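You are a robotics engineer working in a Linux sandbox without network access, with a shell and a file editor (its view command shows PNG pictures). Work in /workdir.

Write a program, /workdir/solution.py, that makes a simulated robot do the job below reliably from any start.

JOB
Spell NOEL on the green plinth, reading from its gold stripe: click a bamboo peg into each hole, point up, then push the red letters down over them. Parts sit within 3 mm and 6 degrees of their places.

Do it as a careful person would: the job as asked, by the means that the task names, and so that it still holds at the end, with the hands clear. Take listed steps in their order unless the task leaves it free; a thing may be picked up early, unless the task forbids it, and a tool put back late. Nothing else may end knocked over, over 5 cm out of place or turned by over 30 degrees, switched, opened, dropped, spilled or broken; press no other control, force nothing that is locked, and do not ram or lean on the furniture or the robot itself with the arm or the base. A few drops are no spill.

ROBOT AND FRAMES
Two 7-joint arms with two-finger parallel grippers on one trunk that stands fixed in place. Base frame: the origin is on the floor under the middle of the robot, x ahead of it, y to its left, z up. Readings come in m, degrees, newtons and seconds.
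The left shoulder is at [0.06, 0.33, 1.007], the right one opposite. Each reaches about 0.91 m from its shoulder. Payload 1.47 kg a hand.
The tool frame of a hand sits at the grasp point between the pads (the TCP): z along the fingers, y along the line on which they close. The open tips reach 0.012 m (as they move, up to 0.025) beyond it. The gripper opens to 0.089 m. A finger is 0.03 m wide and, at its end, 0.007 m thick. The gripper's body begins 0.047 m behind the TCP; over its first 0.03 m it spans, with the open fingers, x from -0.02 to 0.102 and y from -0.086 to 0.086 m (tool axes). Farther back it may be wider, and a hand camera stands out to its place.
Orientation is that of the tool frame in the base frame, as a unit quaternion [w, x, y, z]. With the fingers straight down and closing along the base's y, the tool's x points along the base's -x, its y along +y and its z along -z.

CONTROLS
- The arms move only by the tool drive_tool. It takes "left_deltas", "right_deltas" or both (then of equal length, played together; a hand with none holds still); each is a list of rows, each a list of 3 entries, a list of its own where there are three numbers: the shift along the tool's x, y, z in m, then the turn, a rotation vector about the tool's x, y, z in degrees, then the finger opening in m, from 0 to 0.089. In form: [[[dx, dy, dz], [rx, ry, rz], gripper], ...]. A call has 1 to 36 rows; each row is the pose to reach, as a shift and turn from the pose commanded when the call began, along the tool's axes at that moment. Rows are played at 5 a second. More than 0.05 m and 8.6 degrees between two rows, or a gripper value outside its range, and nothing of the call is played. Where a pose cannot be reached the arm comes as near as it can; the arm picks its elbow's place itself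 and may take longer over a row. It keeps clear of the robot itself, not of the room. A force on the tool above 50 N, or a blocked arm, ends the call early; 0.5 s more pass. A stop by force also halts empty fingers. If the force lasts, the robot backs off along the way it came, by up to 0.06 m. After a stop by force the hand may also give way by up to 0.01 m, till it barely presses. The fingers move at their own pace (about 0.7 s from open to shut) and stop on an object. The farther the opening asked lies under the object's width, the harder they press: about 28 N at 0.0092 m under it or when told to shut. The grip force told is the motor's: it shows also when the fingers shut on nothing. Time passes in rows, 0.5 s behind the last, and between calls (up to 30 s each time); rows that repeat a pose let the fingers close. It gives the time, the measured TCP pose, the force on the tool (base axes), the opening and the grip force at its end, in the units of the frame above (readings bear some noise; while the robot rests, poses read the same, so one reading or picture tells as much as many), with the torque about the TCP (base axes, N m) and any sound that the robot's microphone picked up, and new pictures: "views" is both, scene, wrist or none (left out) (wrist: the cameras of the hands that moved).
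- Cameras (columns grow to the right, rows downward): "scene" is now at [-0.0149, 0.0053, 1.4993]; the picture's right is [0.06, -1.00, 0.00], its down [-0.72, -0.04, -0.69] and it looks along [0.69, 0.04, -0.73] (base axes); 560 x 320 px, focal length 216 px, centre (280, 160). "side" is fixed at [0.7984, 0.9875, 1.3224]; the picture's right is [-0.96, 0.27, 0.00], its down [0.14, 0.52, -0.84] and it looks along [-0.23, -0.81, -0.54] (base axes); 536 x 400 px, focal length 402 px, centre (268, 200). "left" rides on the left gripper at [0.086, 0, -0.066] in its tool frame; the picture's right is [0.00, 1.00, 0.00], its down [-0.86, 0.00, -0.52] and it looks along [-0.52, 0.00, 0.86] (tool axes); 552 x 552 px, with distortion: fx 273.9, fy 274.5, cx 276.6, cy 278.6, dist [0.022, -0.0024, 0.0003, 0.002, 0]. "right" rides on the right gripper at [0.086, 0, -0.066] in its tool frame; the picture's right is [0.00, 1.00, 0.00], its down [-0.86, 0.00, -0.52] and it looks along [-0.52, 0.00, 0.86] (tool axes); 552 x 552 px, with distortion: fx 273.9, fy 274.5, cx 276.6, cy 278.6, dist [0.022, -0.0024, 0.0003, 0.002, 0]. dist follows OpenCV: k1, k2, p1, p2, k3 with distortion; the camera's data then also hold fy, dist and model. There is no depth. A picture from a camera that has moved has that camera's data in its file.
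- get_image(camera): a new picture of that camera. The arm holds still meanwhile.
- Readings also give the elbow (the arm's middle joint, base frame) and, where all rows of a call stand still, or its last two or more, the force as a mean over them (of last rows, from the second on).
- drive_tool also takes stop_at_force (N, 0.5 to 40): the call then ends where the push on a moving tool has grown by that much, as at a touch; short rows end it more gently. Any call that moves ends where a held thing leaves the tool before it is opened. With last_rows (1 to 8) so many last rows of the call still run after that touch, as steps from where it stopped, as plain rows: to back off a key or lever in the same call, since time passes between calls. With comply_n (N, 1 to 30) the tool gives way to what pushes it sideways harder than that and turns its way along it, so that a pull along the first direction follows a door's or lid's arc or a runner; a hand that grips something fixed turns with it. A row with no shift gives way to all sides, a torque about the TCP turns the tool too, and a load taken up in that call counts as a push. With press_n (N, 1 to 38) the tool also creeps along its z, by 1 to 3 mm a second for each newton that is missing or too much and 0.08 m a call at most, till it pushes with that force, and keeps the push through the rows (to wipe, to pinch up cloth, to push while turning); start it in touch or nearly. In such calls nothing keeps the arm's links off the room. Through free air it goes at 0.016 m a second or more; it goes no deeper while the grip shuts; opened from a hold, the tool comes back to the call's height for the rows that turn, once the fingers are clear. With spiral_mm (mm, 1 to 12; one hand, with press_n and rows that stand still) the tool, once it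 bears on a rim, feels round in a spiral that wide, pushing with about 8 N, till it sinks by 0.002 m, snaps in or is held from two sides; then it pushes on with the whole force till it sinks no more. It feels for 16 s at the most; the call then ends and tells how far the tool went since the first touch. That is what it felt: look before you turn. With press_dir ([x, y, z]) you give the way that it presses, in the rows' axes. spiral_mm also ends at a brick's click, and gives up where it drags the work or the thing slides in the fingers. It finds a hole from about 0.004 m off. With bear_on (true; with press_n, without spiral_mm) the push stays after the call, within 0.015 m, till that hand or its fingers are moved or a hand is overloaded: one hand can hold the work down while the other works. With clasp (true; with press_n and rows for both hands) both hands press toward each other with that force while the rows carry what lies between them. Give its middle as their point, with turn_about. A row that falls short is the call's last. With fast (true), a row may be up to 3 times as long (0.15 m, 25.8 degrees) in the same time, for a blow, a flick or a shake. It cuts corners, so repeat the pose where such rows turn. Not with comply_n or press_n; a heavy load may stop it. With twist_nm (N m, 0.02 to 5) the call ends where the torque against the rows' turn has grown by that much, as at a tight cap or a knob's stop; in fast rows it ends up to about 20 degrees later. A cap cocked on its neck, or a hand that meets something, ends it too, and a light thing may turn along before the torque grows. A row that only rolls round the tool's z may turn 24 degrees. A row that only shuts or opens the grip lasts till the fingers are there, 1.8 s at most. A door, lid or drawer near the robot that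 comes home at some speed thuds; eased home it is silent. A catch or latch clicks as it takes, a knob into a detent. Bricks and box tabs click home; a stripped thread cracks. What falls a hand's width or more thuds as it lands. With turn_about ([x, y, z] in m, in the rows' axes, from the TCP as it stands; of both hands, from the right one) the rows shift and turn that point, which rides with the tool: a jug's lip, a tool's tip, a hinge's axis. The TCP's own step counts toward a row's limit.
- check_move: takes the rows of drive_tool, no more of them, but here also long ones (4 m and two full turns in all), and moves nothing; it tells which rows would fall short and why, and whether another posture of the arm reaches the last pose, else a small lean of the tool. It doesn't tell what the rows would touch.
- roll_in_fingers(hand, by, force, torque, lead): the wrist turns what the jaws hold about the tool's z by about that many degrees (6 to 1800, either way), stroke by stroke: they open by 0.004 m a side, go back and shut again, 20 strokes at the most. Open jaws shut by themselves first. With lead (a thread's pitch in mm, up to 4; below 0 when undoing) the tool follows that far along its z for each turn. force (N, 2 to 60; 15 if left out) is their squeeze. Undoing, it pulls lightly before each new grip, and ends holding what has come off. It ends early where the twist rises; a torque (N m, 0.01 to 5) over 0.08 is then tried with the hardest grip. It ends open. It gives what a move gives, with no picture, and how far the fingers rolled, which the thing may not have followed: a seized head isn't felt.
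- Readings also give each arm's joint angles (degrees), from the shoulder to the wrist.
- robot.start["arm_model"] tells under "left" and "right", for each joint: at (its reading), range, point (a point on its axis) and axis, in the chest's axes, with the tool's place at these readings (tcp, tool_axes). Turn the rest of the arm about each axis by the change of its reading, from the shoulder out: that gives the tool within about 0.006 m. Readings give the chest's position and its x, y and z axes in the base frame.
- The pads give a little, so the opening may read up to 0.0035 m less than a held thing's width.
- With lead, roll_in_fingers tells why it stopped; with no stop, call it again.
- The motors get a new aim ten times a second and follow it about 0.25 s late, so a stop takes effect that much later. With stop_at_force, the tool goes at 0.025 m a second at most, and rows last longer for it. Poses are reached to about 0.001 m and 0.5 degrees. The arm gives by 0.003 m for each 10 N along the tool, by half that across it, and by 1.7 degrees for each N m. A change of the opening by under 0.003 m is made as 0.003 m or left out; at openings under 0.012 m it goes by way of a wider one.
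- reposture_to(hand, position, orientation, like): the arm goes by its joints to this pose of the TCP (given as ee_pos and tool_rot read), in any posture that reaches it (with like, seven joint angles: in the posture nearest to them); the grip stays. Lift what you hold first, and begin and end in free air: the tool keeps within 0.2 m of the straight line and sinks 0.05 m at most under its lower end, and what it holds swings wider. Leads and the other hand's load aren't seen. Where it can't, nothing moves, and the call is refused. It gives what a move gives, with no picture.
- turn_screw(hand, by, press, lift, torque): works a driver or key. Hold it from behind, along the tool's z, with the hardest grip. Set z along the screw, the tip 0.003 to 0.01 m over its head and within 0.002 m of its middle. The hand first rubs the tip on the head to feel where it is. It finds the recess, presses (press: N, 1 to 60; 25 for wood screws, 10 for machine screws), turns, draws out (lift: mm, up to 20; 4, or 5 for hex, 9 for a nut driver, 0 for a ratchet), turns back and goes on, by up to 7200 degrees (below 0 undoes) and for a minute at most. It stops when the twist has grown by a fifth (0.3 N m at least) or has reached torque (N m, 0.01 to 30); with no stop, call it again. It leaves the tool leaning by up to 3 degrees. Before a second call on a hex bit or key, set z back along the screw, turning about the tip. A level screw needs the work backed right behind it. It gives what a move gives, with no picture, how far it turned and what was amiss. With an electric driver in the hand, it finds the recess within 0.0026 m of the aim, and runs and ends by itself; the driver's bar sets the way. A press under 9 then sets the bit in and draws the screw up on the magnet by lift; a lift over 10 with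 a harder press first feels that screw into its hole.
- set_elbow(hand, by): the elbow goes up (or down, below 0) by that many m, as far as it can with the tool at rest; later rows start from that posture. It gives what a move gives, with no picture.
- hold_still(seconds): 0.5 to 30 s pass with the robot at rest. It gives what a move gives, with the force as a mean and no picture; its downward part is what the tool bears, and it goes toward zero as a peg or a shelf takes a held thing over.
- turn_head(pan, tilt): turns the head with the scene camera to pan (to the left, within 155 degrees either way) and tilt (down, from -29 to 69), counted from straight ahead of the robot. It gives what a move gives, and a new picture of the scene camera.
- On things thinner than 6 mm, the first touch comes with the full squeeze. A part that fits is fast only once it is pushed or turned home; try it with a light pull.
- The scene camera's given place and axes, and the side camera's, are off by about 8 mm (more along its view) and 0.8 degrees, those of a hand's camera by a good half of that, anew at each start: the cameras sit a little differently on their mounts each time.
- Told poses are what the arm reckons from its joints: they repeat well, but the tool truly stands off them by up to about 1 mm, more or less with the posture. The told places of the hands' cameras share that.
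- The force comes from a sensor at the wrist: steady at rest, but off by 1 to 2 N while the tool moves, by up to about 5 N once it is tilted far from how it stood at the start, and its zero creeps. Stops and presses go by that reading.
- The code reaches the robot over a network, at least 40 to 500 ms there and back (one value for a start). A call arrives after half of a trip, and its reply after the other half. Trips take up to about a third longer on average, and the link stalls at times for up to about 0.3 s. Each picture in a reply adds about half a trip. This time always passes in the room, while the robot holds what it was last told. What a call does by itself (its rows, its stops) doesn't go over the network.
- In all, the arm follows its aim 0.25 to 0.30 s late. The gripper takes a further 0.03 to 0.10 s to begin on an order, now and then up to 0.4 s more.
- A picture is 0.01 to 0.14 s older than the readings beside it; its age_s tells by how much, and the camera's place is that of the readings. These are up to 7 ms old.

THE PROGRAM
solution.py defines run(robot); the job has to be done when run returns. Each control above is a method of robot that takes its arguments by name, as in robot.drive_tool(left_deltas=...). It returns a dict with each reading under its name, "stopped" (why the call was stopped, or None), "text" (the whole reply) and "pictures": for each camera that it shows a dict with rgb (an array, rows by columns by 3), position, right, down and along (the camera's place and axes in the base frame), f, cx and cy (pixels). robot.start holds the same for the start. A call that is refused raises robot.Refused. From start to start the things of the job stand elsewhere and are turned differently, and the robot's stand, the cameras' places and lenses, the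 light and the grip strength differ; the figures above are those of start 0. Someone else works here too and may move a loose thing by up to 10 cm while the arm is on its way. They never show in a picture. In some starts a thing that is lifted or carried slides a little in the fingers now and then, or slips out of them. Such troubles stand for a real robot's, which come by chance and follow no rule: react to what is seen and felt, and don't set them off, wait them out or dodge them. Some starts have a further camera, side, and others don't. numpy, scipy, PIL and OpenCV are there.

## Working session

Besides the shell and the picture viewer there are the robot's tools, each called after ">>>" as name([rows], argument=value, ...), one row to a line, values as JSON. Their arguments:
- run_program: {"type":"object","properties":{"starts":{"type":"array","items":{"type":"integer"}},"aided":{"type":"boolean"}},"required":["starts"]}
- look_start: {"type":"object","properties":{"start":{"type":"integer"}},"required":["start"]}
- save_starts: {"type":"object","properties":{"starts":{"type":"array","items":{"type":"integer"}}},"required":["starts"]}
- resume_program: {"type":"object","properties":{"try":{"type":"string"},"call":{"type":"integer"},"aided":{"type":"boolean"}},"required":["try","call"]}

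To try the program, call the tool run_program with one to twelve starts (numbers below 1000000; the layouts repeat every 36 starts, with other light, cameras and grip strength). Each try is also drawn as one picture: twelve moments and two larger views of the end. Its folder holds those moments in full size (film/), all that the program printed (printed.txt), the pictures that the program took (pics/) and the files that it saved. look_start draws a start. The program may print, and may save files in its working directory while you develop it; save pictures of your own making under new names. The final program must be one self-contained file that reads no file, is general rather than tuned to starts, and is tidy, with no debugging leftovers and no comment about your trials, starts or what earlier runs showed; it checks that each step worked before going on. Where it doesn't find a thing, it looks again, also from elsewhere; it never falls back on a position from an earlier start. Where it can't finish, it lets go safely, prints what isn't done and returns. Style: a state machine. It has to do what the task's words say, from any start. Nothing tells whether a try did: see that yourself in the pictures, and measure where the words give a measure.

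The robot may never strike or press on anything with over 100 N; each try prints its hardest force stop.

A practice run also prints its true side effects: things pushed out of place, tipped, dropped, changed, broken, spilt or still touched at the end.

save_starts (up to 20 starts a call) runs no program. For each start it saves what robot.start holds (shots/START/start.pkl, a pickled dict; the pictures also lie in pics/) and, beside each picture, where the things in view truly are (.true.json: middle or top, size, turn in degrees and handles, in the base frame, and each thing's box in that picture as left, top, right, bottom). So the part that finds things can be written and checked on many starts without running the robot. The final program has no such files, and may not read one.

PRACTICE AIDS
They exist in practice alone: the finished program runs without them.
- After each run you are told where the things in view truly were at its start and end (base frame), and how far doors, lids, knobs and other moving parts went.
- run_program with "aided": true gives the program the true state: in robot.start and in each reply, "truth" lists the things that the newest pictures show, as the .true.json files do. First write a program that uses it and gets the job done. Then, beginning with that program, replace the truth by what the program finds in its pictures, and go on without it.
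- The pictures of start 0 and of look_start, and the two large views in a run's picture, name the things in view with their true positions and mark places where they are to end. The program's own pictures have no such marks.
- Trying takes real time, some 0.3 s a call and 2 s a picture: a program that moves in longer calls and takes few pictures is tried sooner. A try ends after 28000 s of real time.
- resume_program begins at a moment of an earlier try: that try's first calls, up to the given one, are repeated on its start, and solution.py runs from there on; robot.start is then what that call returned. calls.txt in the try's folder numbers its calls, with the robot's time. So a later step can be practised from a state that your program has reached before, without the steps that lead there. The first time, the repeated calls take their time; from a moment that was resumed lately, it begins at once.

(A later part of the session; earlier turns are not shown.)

```bash
cd /workdir; ls; wc -l src/*.py dev/*.py; cat src/a_geometry.py src/b_arm.py
```

```text
dev
dump.py
mont.py
pics
runs
shots
solution.py
src
start0
v
  171 src/a_geometry.py
  194 src/b_arm.py
  136 src/c_view.py
  106 src/d_plinth.py
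  128 src/e_solids.py
  233 src/f_things.py
  111 src/g_room.py
   33 dev/ba.py
   79 dev/base.py
   11 dev/e1.py
   20 dev/e2.py
   30 dev/e3.py
   33 dev/e4.py
   27 dev/e5.py
   37 dev/e6.py
   23 dev/lib.py
    9 dev/r2.py
   22 dev/rect.py
   43 dev/s1.py
    7 dev/show.py
   11 dev/t1.py
    8 dev/t2.py
   25 dev/t3.py
   15 dev/t4.py
    8 dev/t5.py
    8 dev/t6.py
   11 dev/view.py
 1539 total
"""Spell NOEL on the green plinth: click the pegs into its holes, then push the letters over them.

Lengths are in metres, angles in degrees, and poses are 4 x 4 matrices in the base frame.
The frames of the plinth and of a letter have x to the reader's right, y away from the
reader and z up.  The job itself is the state machine `Job` at the end of the file.
"""
import collections
import enum
import functools
import itertools
import math
from dataclasses import dataclass

import cv2
import numpy as np
from scipy import ndimage
from scipy.optimize import least_squares
from scipy.spatial.transform import Rotation

MM = 0.001
X, Y, Z = np.eye(3)
DOWN = np.diag([-1.0, 1.0, -1.0])      # fingers down, hand camera on the robot's side


class Trouble(Exception):
    """A step did not work out; the job looks again and goes on."""


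# ---------------------------------------------------------------------------- geometry

def rot(axis, degrees):
    return Rotation.from_rotvec(np.asarray(axis, float) * math.radians(degrees)).as_matrix()


def pose(position=(0, 0, 0), rotation=np.eye(3)):
    """One pose, or a stack of them if the arguments are stacks."""
    position, rotation = np.asarray(position, float), np.asarray(rotation, float)
    result = np.zeros(np.broadcast_shapes(position.shape[:-1], rotation.shape[:-2]) + (4, 4))
    result[..., :3, :3], result[..., :3, 3], result[..., 3, 3] = rotation, position, 1
    return result


def inverse(frame):
    return np.linalg.inv(frame)


def apply(frame, points):
    """Points given in a frame (or in each of a stack of frames), as seen from outside it."""
    points = np.asarray(points)
    moved = np.atleast_2d(points) @ np.swapaxes(frame[..., :3, :3], -1, -2) + frame[..., None, :3, 3]
    return moved[..., 0, :] if points.ndim == 1 else moved


def raised(frame, height):
    return pose(Z * height) @ frame


def nudge(six):
    """The pose of a shift and a rotation vector in radians."""
    return pose(six[:3], Rotation.from_rotvec(six[3:]).as_matrix())


def turn_of(frame):
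    return Rotation.from_matrix(frame[..., :3, :3]).as_rotvec(degrees=True)


def apart(first, second):
    """Distance and angle between two poses."""
    step = inverse(first) @ second
    return np.linalg.norm(step[..., :3, 3], axis=-1), np.linalg.norm(turn_of(step), axis=-1)


def unit(vector):
    return vector / (np.linalg.norm(vector, axis=-1, keepdims=True) + 1e-12)


def heading_of(vector):
    return np.degrees(np.arctan2(vector[..., 1], vector[..., 0]))


def slant_of(vector):
    """Angle between a unit vector and straight up."""
    return np.degrees(np.arccos(np.clip(vector[..., 2], -1, 1)))


def wrapped(degrees):
    return (degrees + 180) % 360 - 180


def pointing(heading, tilt):
    """Tool orientation with the fingers tilted from straight down toward a heading."""
    return rot(Z, heading) @ rot(Y, -tilt) @ DOWN


def swing_and_twist(frame):
    """A tool orientation as a twist about the vertical, followed by a swing away from it."""
    fingers = frame[:3, 2]
    swing = unit(np.cross(-Z, fingers)) * math.radians(slant_of(-fingers))
    rest = Rotation.from_rotvec(-swing).as_matrix() @ frame[:3, :3] @ DOWN
    return swing, heading_of(rest[:, 0])


def glide(start, end, long_way=False, step=0.03):
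    """Tool poses along a straight line, without the start, close enough to be played as rows."""
    (swing0, twist0), (swing1, twist1) = swing_and_twist(start), swing_and_twist(end)
    twist = wrapped(twist1 - twist0)
    if long_way:
        twist -= math.copysign(360, twist)
    shift = end[:3, 3] - start[:3, 3]
    angle = math.hypot(twist, math.degrees(np.linalg.norm(swing1 - swing0)))
    count = max(1, math.ceil(np.linalg.norm(shift) / step), math.ceil(angle / 7))
    part = np.arange(1, count + 1)[:, None] / count
    turns = (Rotation.from_rotvec(swing0 + part * (swing1 - swing0))
             * Rotation.from_rotvec(Z * np.radians(twist0 + part * twist)))
    return pose(start[:3, 3] + part * shift, turns.as_matrix() @ DOWN)


def backed(tool, distance):
    """A tool pose drawn back along its fingers."""
    return tool @ pose(-Z * distance)


def block(xs, ys, zs):
    """The corners of a box with limits in millimetres, as a 2 x 2 x 2 x 3 array."""
    return np.array(list(itertools.product(xs, ys, zs)), float).reshape(2, 2, 2, 3) * MM


def skin(corners, spacing):
    """Points all over the faces of a block."""
    lengths = [np.linalg.norm(np.diff(corners, axis=k), axis=-1).max() for k in range(3)]
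    parts = [np.linspace(0, 1, math.ceil(length / spacing) + 1) for length in lengths]
    points = np.einsum('ai,bj,ck,ijkd->abcd', *[np.c_[1 - p, p] for p in parts], corners)
    outer = np.ones(points.shape[:3], bool)
    outer[1:-1, 1:-1, 1:-1] = False
    return points[outer]


# ---------------------------------------------------------------------------- the hand

WIDE_OPEN = 0.089
CAMERA_PLACE = np.array([0.086, 0.0, -0.066])
CAMERA_AIM = 17                        # from the fingers' direction to the free part of the picture
HAND_BODY = [block((-22, 32), (-55, 55), (-110, -48)), block((-38, 38), (-55, 55), (-165, -110)),
             block((-57, -22), (-19, 19), (-122, -82)), block((72, 114), (-16, 16), (-102, -60)),
             block((32, 80), (-14, 14), (-128, -88)), block((-42, 42), (-42, 42), (-290, -165))]


def finger_reach(opening):
    """How far the finger tips lie beyond the TCP."""
    return np.interp(opening / MM, [0, 8, 20, 40, 70, 89], [24.2, 24.9, 25.1, 24.1, 18.6, 11.8]) * MM


def finger_blocks(opening):
    inner, tip = opening / MM / 2, finger_reach(opening) / MM
    bend_y = np.interp(opening / MM, [8, 30, 70, 89], [57, 67, 82, 88])
    bend_z = np.interp(opening / MM, [8, 30, 70, 89], [-44, -50, -65, -75])
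    link = block((-7, 7), (inner, bend_y), (bend_z - 14, bend_z + 6))
    link[:, 0, 1, 1:] = np.array([inner + 18, tip - 44]) * MM
    link[:, 0, 0, 1] = 0.02
    finger = [block((-15, 15), (inner, inner + 7), (tip - 42, tip)),
              block((-8, 8), (inner + 7, inner + 14), (tip - 44, tip - 11)),
              block((-13, 13), (inner, inner + 18), (tip - 56, tip - 43)), link]
    return finger + [part * [1, -1, 1] for part in finger]


@functools.lru_cache(None)
def hand_points(opening):
    return np.vstack([skin(part, 0.007) for part in finger_blocks(opening)]
                     + [skin(part, 0.014) for part in HAND_BODY])


# ---------------------------------------------------------------------------- the arms

class Kinematics:
    """The arm model, for many postures (rows of seven angles in radians) at once."""

    ARM_LENGTH, WRIST_OFFSET, HAND_LENGTH = 0.649, 0.076, 0.247

    def __init__(self, model, chest):
        self.at = np.radians(model['at'])
        self.limits = np.radians(np.array(model['range']) + [7, -7]).T
        self.points = np.array(model['point']) + chest
        self.axes = unit(np.array(model['axis']))
        self.tool = pose(np.array(model['tcp']) + chest,
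                         Rotation.from_matrix(np.array(model['tool_axes']).T).as_matrix())
        self.cross = np.array([np.cross(np.eye(3), axis) for axis in self.axes])
        self.shoulder = self.points[0]

    def forward(self, postures):
        """The tool's pose, and a point on each joint's axis with that axis."""
        angles = (postures - self.at)[..., None, None]
        turns = np.eye(3) + np.sin(angles) * self.cross + (1 - np.cos(angles)) * (self.cross @ self.cross)
        rotation, shift, points, axes = np.tile(np.eye(3), (len(postures), 1, 1)), 0, [], []
        for joint in range(7):
            points.append(rotation @ self.points[joint] + shift)
            axes.append(rotation @ self.axes[joint])
            rotation = rotation @ turns[:, joint]
            shift = points[-1] - rotation @ self.points[joint]
        return pose(shift, rotation) @ self.tool, np.stack(points, 1), np.stack(axes, 1)

    def solve(self, goal, postures, rounds):
        """Postures moved toward the goal, and how far each of them stays off it."""
        for round_ in range(rounds + 1):
            tool, points, axes = self.forward(postures)
            error = np.hstack([goal[:3, 3] - tool[:, :3, 3],
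                               0.3 * np.radians(turn_of(goal @ inverse(tool)))])
            miss = np.linalg.norm(error, axis=1)
            if round_ == rounds or miss.max() < 0.3 * MM:
                return postures, miss
            slope = np.concatenate([np.cross(axes, tool[:, None, :3, 3] - points), 0.3 * axes], 2)
            normal = np.swapaxes(slope, 1, 2) @ slope + 2e-4 * np.eye(6)
            step = (slope @ np.linalg.solve(normal, error[..., None]))[..., 0]
            step *= np.minimum(1, 0.4 / (np.abs(step).max(1, keepdims=True) + 1e-9))
            postures = np.clip(postures + step, *self.limits)

    def strain(self, postures):
        """How far postures are from an easy one with the elbow up."""
        elbow_drop = 0.3 + self.shoulder[2] - self.forward(postures)[1][:, 3, 2]
        return (4 * elbow_drop + 20 * np.maximum(0, elbow_drop - 0.22) + 0.15 * (postures[:, [0, 2, 4]] ** 2).sum(1)
                + 2 * np.maximum(0, 0.3 - postures[:, 5]) + 2 * np.maximum(0, np.abs(postures[:, 6]) - 2.7))

    def postures_for(self, goal):
        """Up to six postures with the elbow up that reach the goal, the easiest first."""
        facing = math.radians(heading_of(goal[:3, 3] - self.shoulder)) * self.axes[0, 2]
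        seeds = [[facing + 0.6 * lean, 0.5, -lean, 1.4, wrist, 1.1, roll]
                 for lean in (-0.7, 0, 0.7) for wrist in (-1, 0, 1) for roll in (-2.3, 0, 2.3)]
        postures, miss = self.solve(goal, np.array(seeds), 25)
        strain, kept = self.strain(postures), []
        for index in np.argsort(strain):
            if miss[index] < MM and strain[index] < 3 and len(kept) < 6 \
                    and all(np.abs(postures[index] - other).max() > 0.3 for other in kept):
                kept.append(postures[index])
        return np.reshape(kept, (-1, 7))

    def follow(self, postures, path):
        """Which of the postures can follow the path without a jump, and where they end."""
        kept = np.arange(len(postures))
        for goal in path:
            if not len(kept):
                break
            moved, miss = self.solve(goal, postures, 5)
            good = (miss < 2 * MM) & (np.abs(moved - postures).max(1) < 0.6)
            kept, postures = kept[good], moved[good]
        return kept, postures

    def links(self, posture):
        """Shoulder, elbow, wrist, the back of the hand and the TCP."""
        tool, joints, _ = self.forward(posture.reshape(1, 7))
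        return np.vstack([joints[0, [0, 3, 4]], apply(tool[0], [[0, 0, -self.HAND_LENGTH], [0, 0, 0]])])

    def shoulder_from_wrist(self, tools):
        """Where the shoulder lies from the back of the hand, along the tool's axes."""
        return np.einsum('...i,...ij->...j', self.shoulder - tools[..., :3, 3], tools[..., :3, :3]) \
            + Z * self.HAND_LENGTH

    def spare_reach(self, tools):
        """By how much the arm could be shorter and still reach these poses."""
        x, y, z = np.moveaxis(self.shoulder_from_wrist(tools), -1, 0)
        return self.ARM_LENGTH - np.hypot(z, np.hypot(x, y) - self.WRIST_OFFSET)

    def roll(self, tools):
        """About the angle of the last joint; its stops lie where the camera faces the shoulder."""
        return heading_of(-self.shoulder_from_wrist(tools))

    def effort(self, tools):
        """A rough cost of holding these poses; infinite for those out of reach."""
        spare, tilt = self.spare_reach(tools), slant_of(-tools[..., :3, 2])
        bend = slant_of(-unit(self.shoulder_from_wrist(tools)))
        cost = ((tilt / 60) ** 2 + 1.5 * np.clip(1 - spare / 0.04, 0, 1) ** 2
                + np.clip((np.abs(self.roll(tools)) - 150) / 20, 0, 2) + np.clip((50 - bend) / 20, 0, 2))
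        return np.where((spare > 0.004) & (tilt < 77), cost, np.inf)

    def within_reach(self, tool, spare=0.02):
        """The pose, drawn level toward the shoulder as far as is needed to reach it."""
        inward = unit((self.shoulder - tool[:3, 3]) * [1, 1, 0])
        tools = pose(np.arange(0, 0.3, 0.005)[:, None] * inward) @ tool
        return tools[np.argmax(self.spare_reach(tools) >= spare)]


class Arm:
    """One arm: its readings, its commanded pose and the calls that move it."""

    def __init__(self, robot, readings, side):
        self.robot, self.readings, self.side = robot, readings, side
        self.outward = 1 if side == 'left' else -1
        self.model = Kinematics(readings['arm_model'][side], np.array(readings['chest position']))
        self.commanded, self.opening = self.tool, WIDE_OPEN
        self.mount_error = np.eye(4)
        self.board_yellow = 0.32

    def read(self, name):
        return self.readings[f'{self.side}_{name}']

    @property
    def tool(self):
        w, x, y, z = self.read('tool_rot')
        return pose(self.read('ee_pos'), Rotation.from_quat([x, y, z, w]).as_matrix())

    @property
    def posture(self):
        return np.radians([self.read('joint angles')])

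    @property
    def width(self):
        return self.read('grip_width')

    @property
    def links(self):
        return self.model.links(self.posture)

    def rows(self, path):
        steps = inverse(self.commanded) @ path
        return [[shift.tolist(), turn.tolist(), float(self.opening)]
                for shift, turn in zip(steps[:, :3, 3], turn_of(steps))]

    def drive(self, path, touching=False, **options):
        """Play a path of tool poses; the reply of the last call tells whether it was stopped."""
        for first in range(0, len(path), 36):
            part = np.asarray(path[first:first + 36])
            reply = self.robot.drive_tool(**{f'{self.side}_deltas': self.rows(part)}, **options)
            self.readings.update(reply)
            self.commanded = part[-1]
            if reply['stopped'] or 'press_n' in options:
                self.commanded = self.tool
                return reply
        distance, angle = apart(self.commanded, self.tool)
        if not touching and (distance > 2 * MM or angle > 1.5):
            self.readings.update(self.robot.hold_still(seconds=0.5))
            distance, angle = apart(self.commanded, self.tool)
            if distance > 2 * MM or angle > 1.5:
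                self.commanded = self.tool
        return reply

    def move(self, path, **options):
        """Play a path through free air, and make sure that the tool has come to its end."""
        reply = self.drive([*path, path[-1]], **options)
        if not reply['stopped'] and not self.is_at(path[-1], 1.5 * MM):
            reply = self.drive(glide(self.commanded, path[-1]))
        if reply['stopped'] or not self.is_at(path[-1], 6 * MM):
            raise Trouble(f"the {self.side} hand did not get there ({reply['stopped'] or 'out of reach'})")

    def move_to(self, goal, step=0.03, **options):
        self.move(glide(self.commanded, goal, step=step), **options)

    def is_at(self, goal, tolerance):
        distance, angle = apart(goal, self.tool)
        return distance < tolerance and angle < tolerance / MM

    def set_opening(self, opening, rows=2):
        self.opening = opening
        return self.drive([self.commanded] * rows, touching=True)

    def reposture(self, goal, posture):
        """Go by the joints; False if the robot finds no way."""
        x, y, z, w = Rotation.from_matrix(goal[:3, :3]).as_quat()
        try:
            reply = self.robot.reposture_to(hand=self.side, position=goal[:3, 3].tolist(),
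                                            orientation=[w, x, y, z], like=np.degrees(posture).tolist())
        except self.robot.Refused:
            return False
        self.readings.update(reply)
        self.commanded = goal if self.is_at(goal, 2 * MM) and not reply['stopped'] else self.tool
        return self.is_at(goal, 0.01)
```

```bash
cd /workdir; cat src/c_view.py src/d_plinth.py src/e_solids.py
```

```text
# ---------------------------------------------------------------------------- pictures

class View:
    """An undistorted picture with its camera, and what the robot hides of it."""

    def __init__(self, picture, arms, carrier=None):
        self.carrier = carrier
        self.told = pose(picture['position'], Rotation.from_matrix(
            np.array([picture['right'], picture['down'], picture['along']]).T).as_matrix())
        self.focal = np.array([picture['f'], picture.get('fy', picture['f'])])
        self.centre = np.array([picture['cx'], picture['cy']]) - 0.5
        rgb = np.ascontiguousarray(picture['rgb'])
        if 'dist' in picture:
            matrix = np.vstack([np.c_[np.diag(self.focal), self.centre], Z])
            maps = cv2.initUndistortRectifyMap(matrix, np.array(picture['dist']), None, matrix,
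                                               rgb.shape[1::-1], cv2.CV_32FC1)
            rgb = cv2.remap(rgb, *maps, cv2.INTER_CUBIC, borderMode=cv2.BORDER_REPLICATE)
        self.rgb = cv2.GaussianBlur(rgb.astype(np.float32), (0, 0), 0.7)
        self.shape = rgb.shape[:2]
        self.arms = [(arm is carrier, arm.tool, arm.width, arm.links) for arm in arms]

    @property
    def camera(self):
        return self.told @ self.carrier.mount_error if self.carrier else self.told

    def project(self, points, camera=None):
        """Pixels of points; those behind the camera land far outside the picture."""
        camera = self.camera if camera is None else camera
        seen = (points - camera[:3, 3]) @ camera[:3, :3]
        pixels = seen[..., :2] / np.maximum(seen[..., 2:], 1e-3) * self.focal + self.centre
        return np.where(seen[..., 2:] > 1e-3, np.clip(pixels, -5000, 5000), -5000)

    def scale_at(self, points):
        """Pixels per metre at these points."""
        return self.focal[0] / np.maximum(self.depths(points), 0.02)

    def on_level(self, pixels, height):
        """Where the rays of pixels meet a level plane."""
        camera = self.camera
        rays = np.c_[(pixels - self.centre) / self.focal, np.ones(len(pixels))] @ camera[:3, :3].T
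        return camera[:3, 3] + rays * ((height - camera[2, 3]) / np.minimum(rays[:, 2:], -1e-3))

    def sample(self, image, points, outside=0.0):
        """Values of an image of this view's size at the pixels of points."""
        return sample(np.asarray(image, np.float32), self.project(points), outside)

    def sees(self, points):
        return self.sample(self.hidden, points, outside=1) < 0.5

    def cover(self, blocks):
        """Mask of what convex solids, each given by its corners, cover of the picture."""
        mask = np.zeros(self.shape, np.uint8)
        for corners in blocks:
            points = skin(corners, 0.04)
            points = points[self.depths(points) > 0.015]
            if len(points) > 2:
                cv2.fillConvexPoly(mask, cv2.convexHull(np.rint(self.project(points)).astype(np.int32)), 1)
        return mask

    def recalibrated(self):
        for name in ('hidden', 'red', 'bamboo'):
            self.__dict__.pop(name, None)

    def depths(self, points):
        camera = self.camera
        return (points - camera[:3, 3]) @ camera[:3, 2]

    def hidden(self):
        mask = np.zeros(self.shape, np.uint8)
        for own, tool, width, links in self.arms:
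            parts = finger_blocks(width) + ([] if own else HAND_BODY)
            mask |= cv2.dilate(self.cover([apply(tool, part) for part in parts]), disc(7 if own else 3))
            if own:
                mask[-70:] = 1
                continue
            for start, end in itertools.pairwise(links[:4]):
                for point in np.linspace(start, end, 12):
                    if self.scale_at(point) < self.focal[0] / 0.08:
                        cv2.circle(mask, np.rint(self.project(point)).astype(int).tolist(),
                                   int(0.075 * self.scale_at(point)), 1, -1)
        return mask > 0

    def green(self):
        red, green, blue = np.moveaxis(self.rgb, 2, 0)
        return (green > 1.25 * red + 2) & (green > 1.05 * blue)

    def wood(self):
        red, green, blue = np.moveaxis(self.rgb, 2, 0)
        return (red > 1.03 * green) & (red < 1.8 * green) & (green > 1.14 * blue) & (red > 25)

    def yellow(self):
        """Yellowness, the same in light and shadow: white < table < board < bamboo < gold."""
        return np.log((self.rgb[..., :2].min(2).clip(0) + 4) / (self.rgb[..., 2].clip(0) + 4))

    def red(self):
        """From 1 on the letters' red to -1 on other colours, and 0 where the picture can't tell."""
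        red, others = self.rgb[..., 0], self.rgb[..., 1:].max(2)
        redness = np.clip((red - 1.9 * others - 4) / (0.3 * red + 4), -1, 1)
        doubt = np.where(self.hidden, 0, np.where(grown(self.green, 1), 0.3, 1))
        return np.where(redness < 0, redness * doubt, redness).astype(np.float32)

    def bamboo(self):
        """The same for the colour of the pegs."""
        over_board = self.yellow - self.carrier.board_yellow
        gold = grown(cv2.blur(over_board, (3, 3)) > 0.42, 2)
        likeness = np.clip((over_board - 0.115) / 0.05, -1, 1)
        unsure = gold | (likeness < 0) & (self.hidden | grown(self.red > 0, 1))
        return np.where(unsure, 0, likeness).astype(np.float32)


def grown(mask, radius):
    return cv2.dilate(mask.astype(np.uint8), disc(radius)) > 0


def disc(radius):
    return cv2.getStructuringElement(cv2.MORPH_ELLIPSE, (2 * radius + 1,) * 2)


def sample(image, pixels, outside=0.0):
    """Interpolated values of a float32 image at an array of pixels of any shape."""
    flat = pixels.reshape(-1, 2).astype(np.float32)
    padded = np.pad(flat, ((0, -len(flat) % 256 if len(flat) else 256), (0, 0))).reshape(-1, 256, 2)
    values = cv2.remap(image, padded, None, cv2.INTER_LINEAR, borderValue=(outside,) * 3)
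    return values.reshape(-1, *image.shape[2:])[:len(flat)].reshape(pixels.shape[:-1] + image.shape[2:])


def level_grid(xs, ys, height):
    return np.stack(np.broadcast_arrays(xs[:, None], ys[None], height), -1)


# ---------------------------------------------------------------------------- the plinth

BOARD, TABLE = -0.024, -0.036          # their levels, from the plinth's top
USUAL_TOP = 0.776                      # where the search for the plinth's top begins
HOLES = np.array([[x * MM, 0, 0] for x in (-148, -98, -41, 21, 53, 101, 142)])


def spot_plinth(views):
    """A rough pose of the plinth: a green bar of its size on a wooden ground."""
    cell = 0.005
    grid = level_grid(np.arange(0.3, 1.1, cell), np.arange(-0.7, 0.7, cell), USUAL_TOP)
    green, wood = (np.max([view.sample(getattr(view, colour), grid) for view in views], 0)
                   for colour in ('green', 'wood'))
    unseen = ~np.any([view.sees(grid) for view in views], 0)
    offsets = level_grid(*[np.arange(-45, 46) * cell] * 2, 0.0)
    best, found = 0.1, None
    for yaw in range(-180, 0, 6):
        along, across = np.abs(offsets @ rot(Z, yaw))[..., :2].transpose(2, 0, 1)
        bar = (along < 0.175) & (across < 0.026)
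        ground = (along < 0.21) & (across < 0.075) & ~((along < 0.185) & (across < 0.04))
        score = (cv2.filter2D(np.maximum(green, 0.2 * unseen), -1, bar / bar.sum())
                 - cv2.filter2D(1.5 * green + 1 - np.maximum(wood, 0.7 * unseen), -1, ground / ground.sum()))
        if score.max() > best:
            best, found = score.max(), pose(grid.reshape(-1, 3)[score.argmax()], rot(Z, yaw))
    return found


def dark_spots(view):
    """Middles of the round dark spots on green, in pixels."""
    green = view.rgb[..., 1]
    ground = cv2.morphologyEx(green, cv2.MORPH_CLOSE, np.ones((31, 31), np.uint8))
    count, labels, boxes, middles = cv2.connectedComponentsWithStats((green < 0.6 * ground).astype(np.uint8))
    spots = []
    for label in range(1, count):
        left, top, width, height, area = boxes[label]
        if area < 8 or max(width, height) > 30 or area < 0.5 * width * height or min(left, top) < 5:
            continue
        window = np.s_[top - 5:top + height + 5, left - 5:left + width + 5]
        spot = (labels[window] == label).astype(np.uint8)
        ring = cv2.dilate(spot, disc(4)) > cv2.dilate(spot, disc(2))
        if view.green[window][ring].mean() > 0.85 and not view.hidden[window][spot > 0].any():
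            spots.append(middles[label])
    return np.array(spots).reshape(-1, 2)


def match_holes(view, near):
    """Lay the row of holes over a view's dark spots, with the gold stripe in front of it.

    Gives the numbers of the holes seen, their pixels and the plinth's pose, or None.
    """
    pixels = dark_spots(view)
    spots = view.on_level(pixels, near[2, 3])
    close = np.linalg.norm(spots - near[:3, 3], axis=1) < 0.3
    pixels, spots = pixels[close], spots[close]
    best, match = 3.0, None
    for a, b in itertools.permutations(spots, 2):
        for i, j in itertools.combinations(range(len(HOLES)), 2):
            stretch = np.linalg.norm(b - a) / (HOLES[j, 0] - HOLES[i, 0])
            if j - i < 2 or abs(stretch - 1) > 0.15:
                continue
            middle = a - unit(b - a) * stretch * HOLES[i, 0]
            gaps = np.linalg.norm(middle + HOLES[:, None, :1] * stretch * unit(b - a) - spots, axis=2)
            hit = gaps.min(1) < 4 * MM
            score = (1 - gaps.min(1)[hit] / 0.01).sum() - 4 * abs(stretch - 1) \
                - 5 * np.linalg.norm(middle - near[:3, 3])
            if score > best:
                camera = view.camera[:3, 3]
                plinth = pose(camera + (middle - camera) / stretch, rot(Z, heading_of(b - a)))
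                front, back = (view.sample(view.yellow, apply(plinth, HOLES + side * Y)) for side in (-0.025, 0.025))
                if (front - back).mean() > 0.1:
                    best, match = score, (np.flatnonzero(hit), pixels[gaps.argmin(1)[hit]], plinth)
    return match


def calibrate(sightings, plinth, arms):
    """Fit the plinth's pose and the mounts of the hand cameras to sightings of the holes.

    Each picture may also have been taken a little off the pose that its arm reckoned.
    """
    spread = np.r_[np.tile([0.004, 0.004, 0.008, 0.007, 0.007, 0.007], len(arms)),
                   np.tile([0.0005] * 3 + [0.001] * 3, len(sightings))]

    def unpack(values):
        errors = [nudge(six) for six in values[4:].reshape(-1, 6)]
        return plinth @ nudge([*values[:3], 0, 0, values[3]]), dict(zip(arms, errors)), errors[len(arms):]

    def misses(values):
        frame, mounts, strays = unpack(values)
        gaps = [view.project(apply(frame, HOLES[numbers]), view.told @ mounts[view.carrier] @ stray) - pixels
                for (view, numbers, pixels), stray in zip(sightings, strays)]
        return np.r_[np.vstack(gaps).ravel() / 0.25, values[4:] / spread]

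    fit = least_squares(misses, np.zeros(4 + len(spread)), x_scale=0.005)
    fit = least_squares(misses, fit.x, x_scale=0.005, loss='soft_l1', f_scale=3, max_nfev=8)
    frame, mounts, _ = unpack(fit.x)
    board = apply(frame, level_grid(np.arange(-0.3, 0.3, 0.01), np.array([-0.16, -0.08, -0.06]), BOARD))
    for arm in arms:
        arm.mount_error = mounts[arm]
        arm.board_yellow = np.median(np.concatenate(
            [view.sample(view.yellow, board)[view.sample(view.wood, board) > 0.9]
             for view, _, _ in sightings if view.carrier is arm]))
    for view, _, _ in sightings:
        view.recalibrated()
    return frame, 0.25 * np.median(np.abs(fit.fun[:-len(spread)]))


# ---------------------------------------------------------------------------- fitting solids to pictures

def silhouette(view, things):
    """Mask of things, each a pair of a solid (with convex pieces) and a pose, which may squash it."""
    mask = np.zeros(view.shape, np.uint8)
    for solid, frame in things:
        for piece in solid.pieces:
            corners = apply(frame, piece)
            if view.depths(corners).min() > 0.01:
                hull = cv2.convexHull(np.rint(view.project(corners) * 16).astype(np.int32))
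                cv2.fillConvexPoly(mask, hull, 1, shift=4)
    return mask


def outline(view, solid, frame):
    """Points along the outlines of a solid's pieces, and the outward normals in the picture."""
    points, normals = [np.zeros((0, 3))], [np.zeros((0, 2))]
    for piece in solid.pieces:
        corners = apply(frame, piece)
        if view.depths(corners).min() > 0.01:
            pixels = view.project(corners)
            first = cv2.convexHull(pixels.astype(np.float32), returnPoints=False)[:, 0]
            second = np.roll(first, -1)
            edges = corners[second] - corners[first]
            counts = np.ceil(np.linalg.norm(edges, axis=1) / (5 * solid.grain)).astype(int)
            edge = np.repeat(np.arange(len(counts)), counts)
            share = (np.arange(len(edge)) - (np.cumsum(counts) - counts)[edge] + 0.5) / counts[edge]
            points.append(corners[first][edge] + share[:, None] * edges[edge])
            normals.append(unit((pixels[second] - pixels[first])[edge, ::-1] * [1, -1]))
    return np.vstack(points), np.vstack(normals)


def stiffness(lengths, angles, axes=np.eye(3)):
    """For a pose that may give by these lengths along, and these angles about, three axes."""
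    basis = np.kron(np.eye(2), axes)
    return basis @ np.diag(np.r_[lengths, np.radians(angles)] ** -2.0) @ basis.T


AT_REST = stiffness((0.02, 0.02, 0.5 * MM), (0.3, 0.3, 20))
ANYHOW = stiffness((0.02, 0.02, 0.02), (20, 20, 20))


class Evidence:
    """What some views show of one colour, apart from what other known things explain."""

    def __init__(self, views, colour, others=()):
        self.views, self.images = views, []
        for view in views:
            image = getattr(view, colour)
            self.images.append(np.where(grown(silhouette(view, others), 2), np.minimum(image, 0), image))

    def compare(self, solid, frame):
        """Areas over all views: the silhouette on the colour, off it, and the colour right beside it."""
        totals = np.zeros(3)
        for view, image in zip(self.views, self.images):
            mask = silhouette(view, [(solid, frame)])
            left, top, width, height = cv2.boundingRect(mask)
            if width:
                scale = view.scale_at(frame[:3, 3])
                near, far = (min(round(size * solid.grain * scale + 1), 40) for size in (1, 5))
                window = np.s_[max(top - far, 0):top + height + far, max(left - far, 0):left + width + far]
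                mask, part = mask[window], image[window]
                inner, beside = cv2.erode(mask, disc(near)), grown(mask, far) & ~grown(mask, near)
                totals += np.array([(part.clip(0) * mask).sum(), -(part.clip(None, 0) * inner).sum(),
                                    (part.clip(0) * beside).sum()]) / max(scale, 700) ** 2
        return totals

    def gain(self, solid, frame):
        return self.compare(solid, frame) @ [1, -2, -1]

    def misfit(self, solid, frame):
        """The share of the silhouettes that is wrong; None if too little of them is in sight."""
        on, off, beside = self.compare(solid, frame)
        return (off + beside) / (on + off) if on + off > solid.least_area else None

    def fits(self, solid, frame, tolerance):
        misfit = self.misfit(solid, frame)
        return misfit is not None and misfit < tolerance

    def edge_equations(self, solid, frame, reach):
        """How far the silhouettes' edges are from the colour's edges, and how a move changes that."""
        slopes, gaps = [], []
        for view, image in zip(self.views, self.images):
            points, normals = outline(view, solid, frame)
            pixels, scales, rows = view.project(points), view.scale_at(points), np.arange(len(points))
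            steps = np.linspace(-1, 1, 25) * np.maximum(reach * scales, 3)[:, None]
            profiles = sample(image, pixels[:, None] + steps[..., None] * normals[:, None])
            last = np.cumsum(profiles - 0.3 * np.linspace(-1, 1, 25), axis=1).argmax(1).clip(0, 23)
            inside, outside = profiles[rows, last], profiles[rows, last + 1]
            across = steps[rows, last] + np.clip(inside / (inside - outside + 1e-6), -1, 2) * steps[:, 13]
            edge = pixels + across[:, None] * normals
            own = silhouette(view, [(solid, frame)]).astype(np.float32)
            good = ((sample(own, pixels + 2 * normals) < 0.3) & (sample(image, edge - 2 * normals) > 0.5)
                    & (sample(image, edge + 2 * normals) < -0.1))
            ahead = -((pixels - view.centre) * normals).sum(1, keepdims=True) / view.focal[0]
            pushes = np.hstack([normals, ahead]) @ view.camera[:3, :3].T
            weights = good / np.hypot(0.7 / scales, solid.grain / 2) / 3
            slopes.append(np.hstack([pushes, np.cross(points - frame[:3, 3], pushes)]) * weights[:, None])
            gaps.append(across / scales * weights)
        return np.vstack(slopes), np.concatenate(gaps)

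    def refine(self, solid, frame, hold, reaches=(9, 7, 5, 3, 2)):
        """Move a pose until its silhouettes fit; a stiffness holds it to where it began."""
        moved = np.zeros(6)
        for reach in reaches:
            slopes, gaps = self.edge_equations(solid, frame, reach * solid.grain)
            step = np.zeros(6)
            for _ in range(3):
                trust = slopes.T / (1 + ((gaps - slopes @ step) / (0.22 * reach)) ** 2)
                step = np.linalg.solve(trust @ slopes + hold, trust @ gaps - hold @ moved)
            moved += step
            frame = pose(frame[:3, 3] + step[:3], nudge(step)[:3, :3] @ frame[:3, :3])
        return frame

    def best(self, solid, guesses, hold):
        """The best of several refined guesses."""
        fits = [self.refine(solid, guess, hold, (9, 9, 7, 5, 3, 2)) for guess in guesses]
        return max(fits, key=lambda frame: self.gain(solid, frame))

    def carve(self, points, slack):
        """Indices of the points that no view shows off the colour, and how many show them on it."""
        kept, votes = np.arange(len(points)), np.zeros(len(points))
        for view, image in zip(self.views, self.images):
            seen = view.sample(cv2.dilate(image, disc(slack)), points[kept])
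            kept, votes = kept[seen > -0.5], (votes + (seen > 0.5))[seen > -0.5]
        return kept, votes
```

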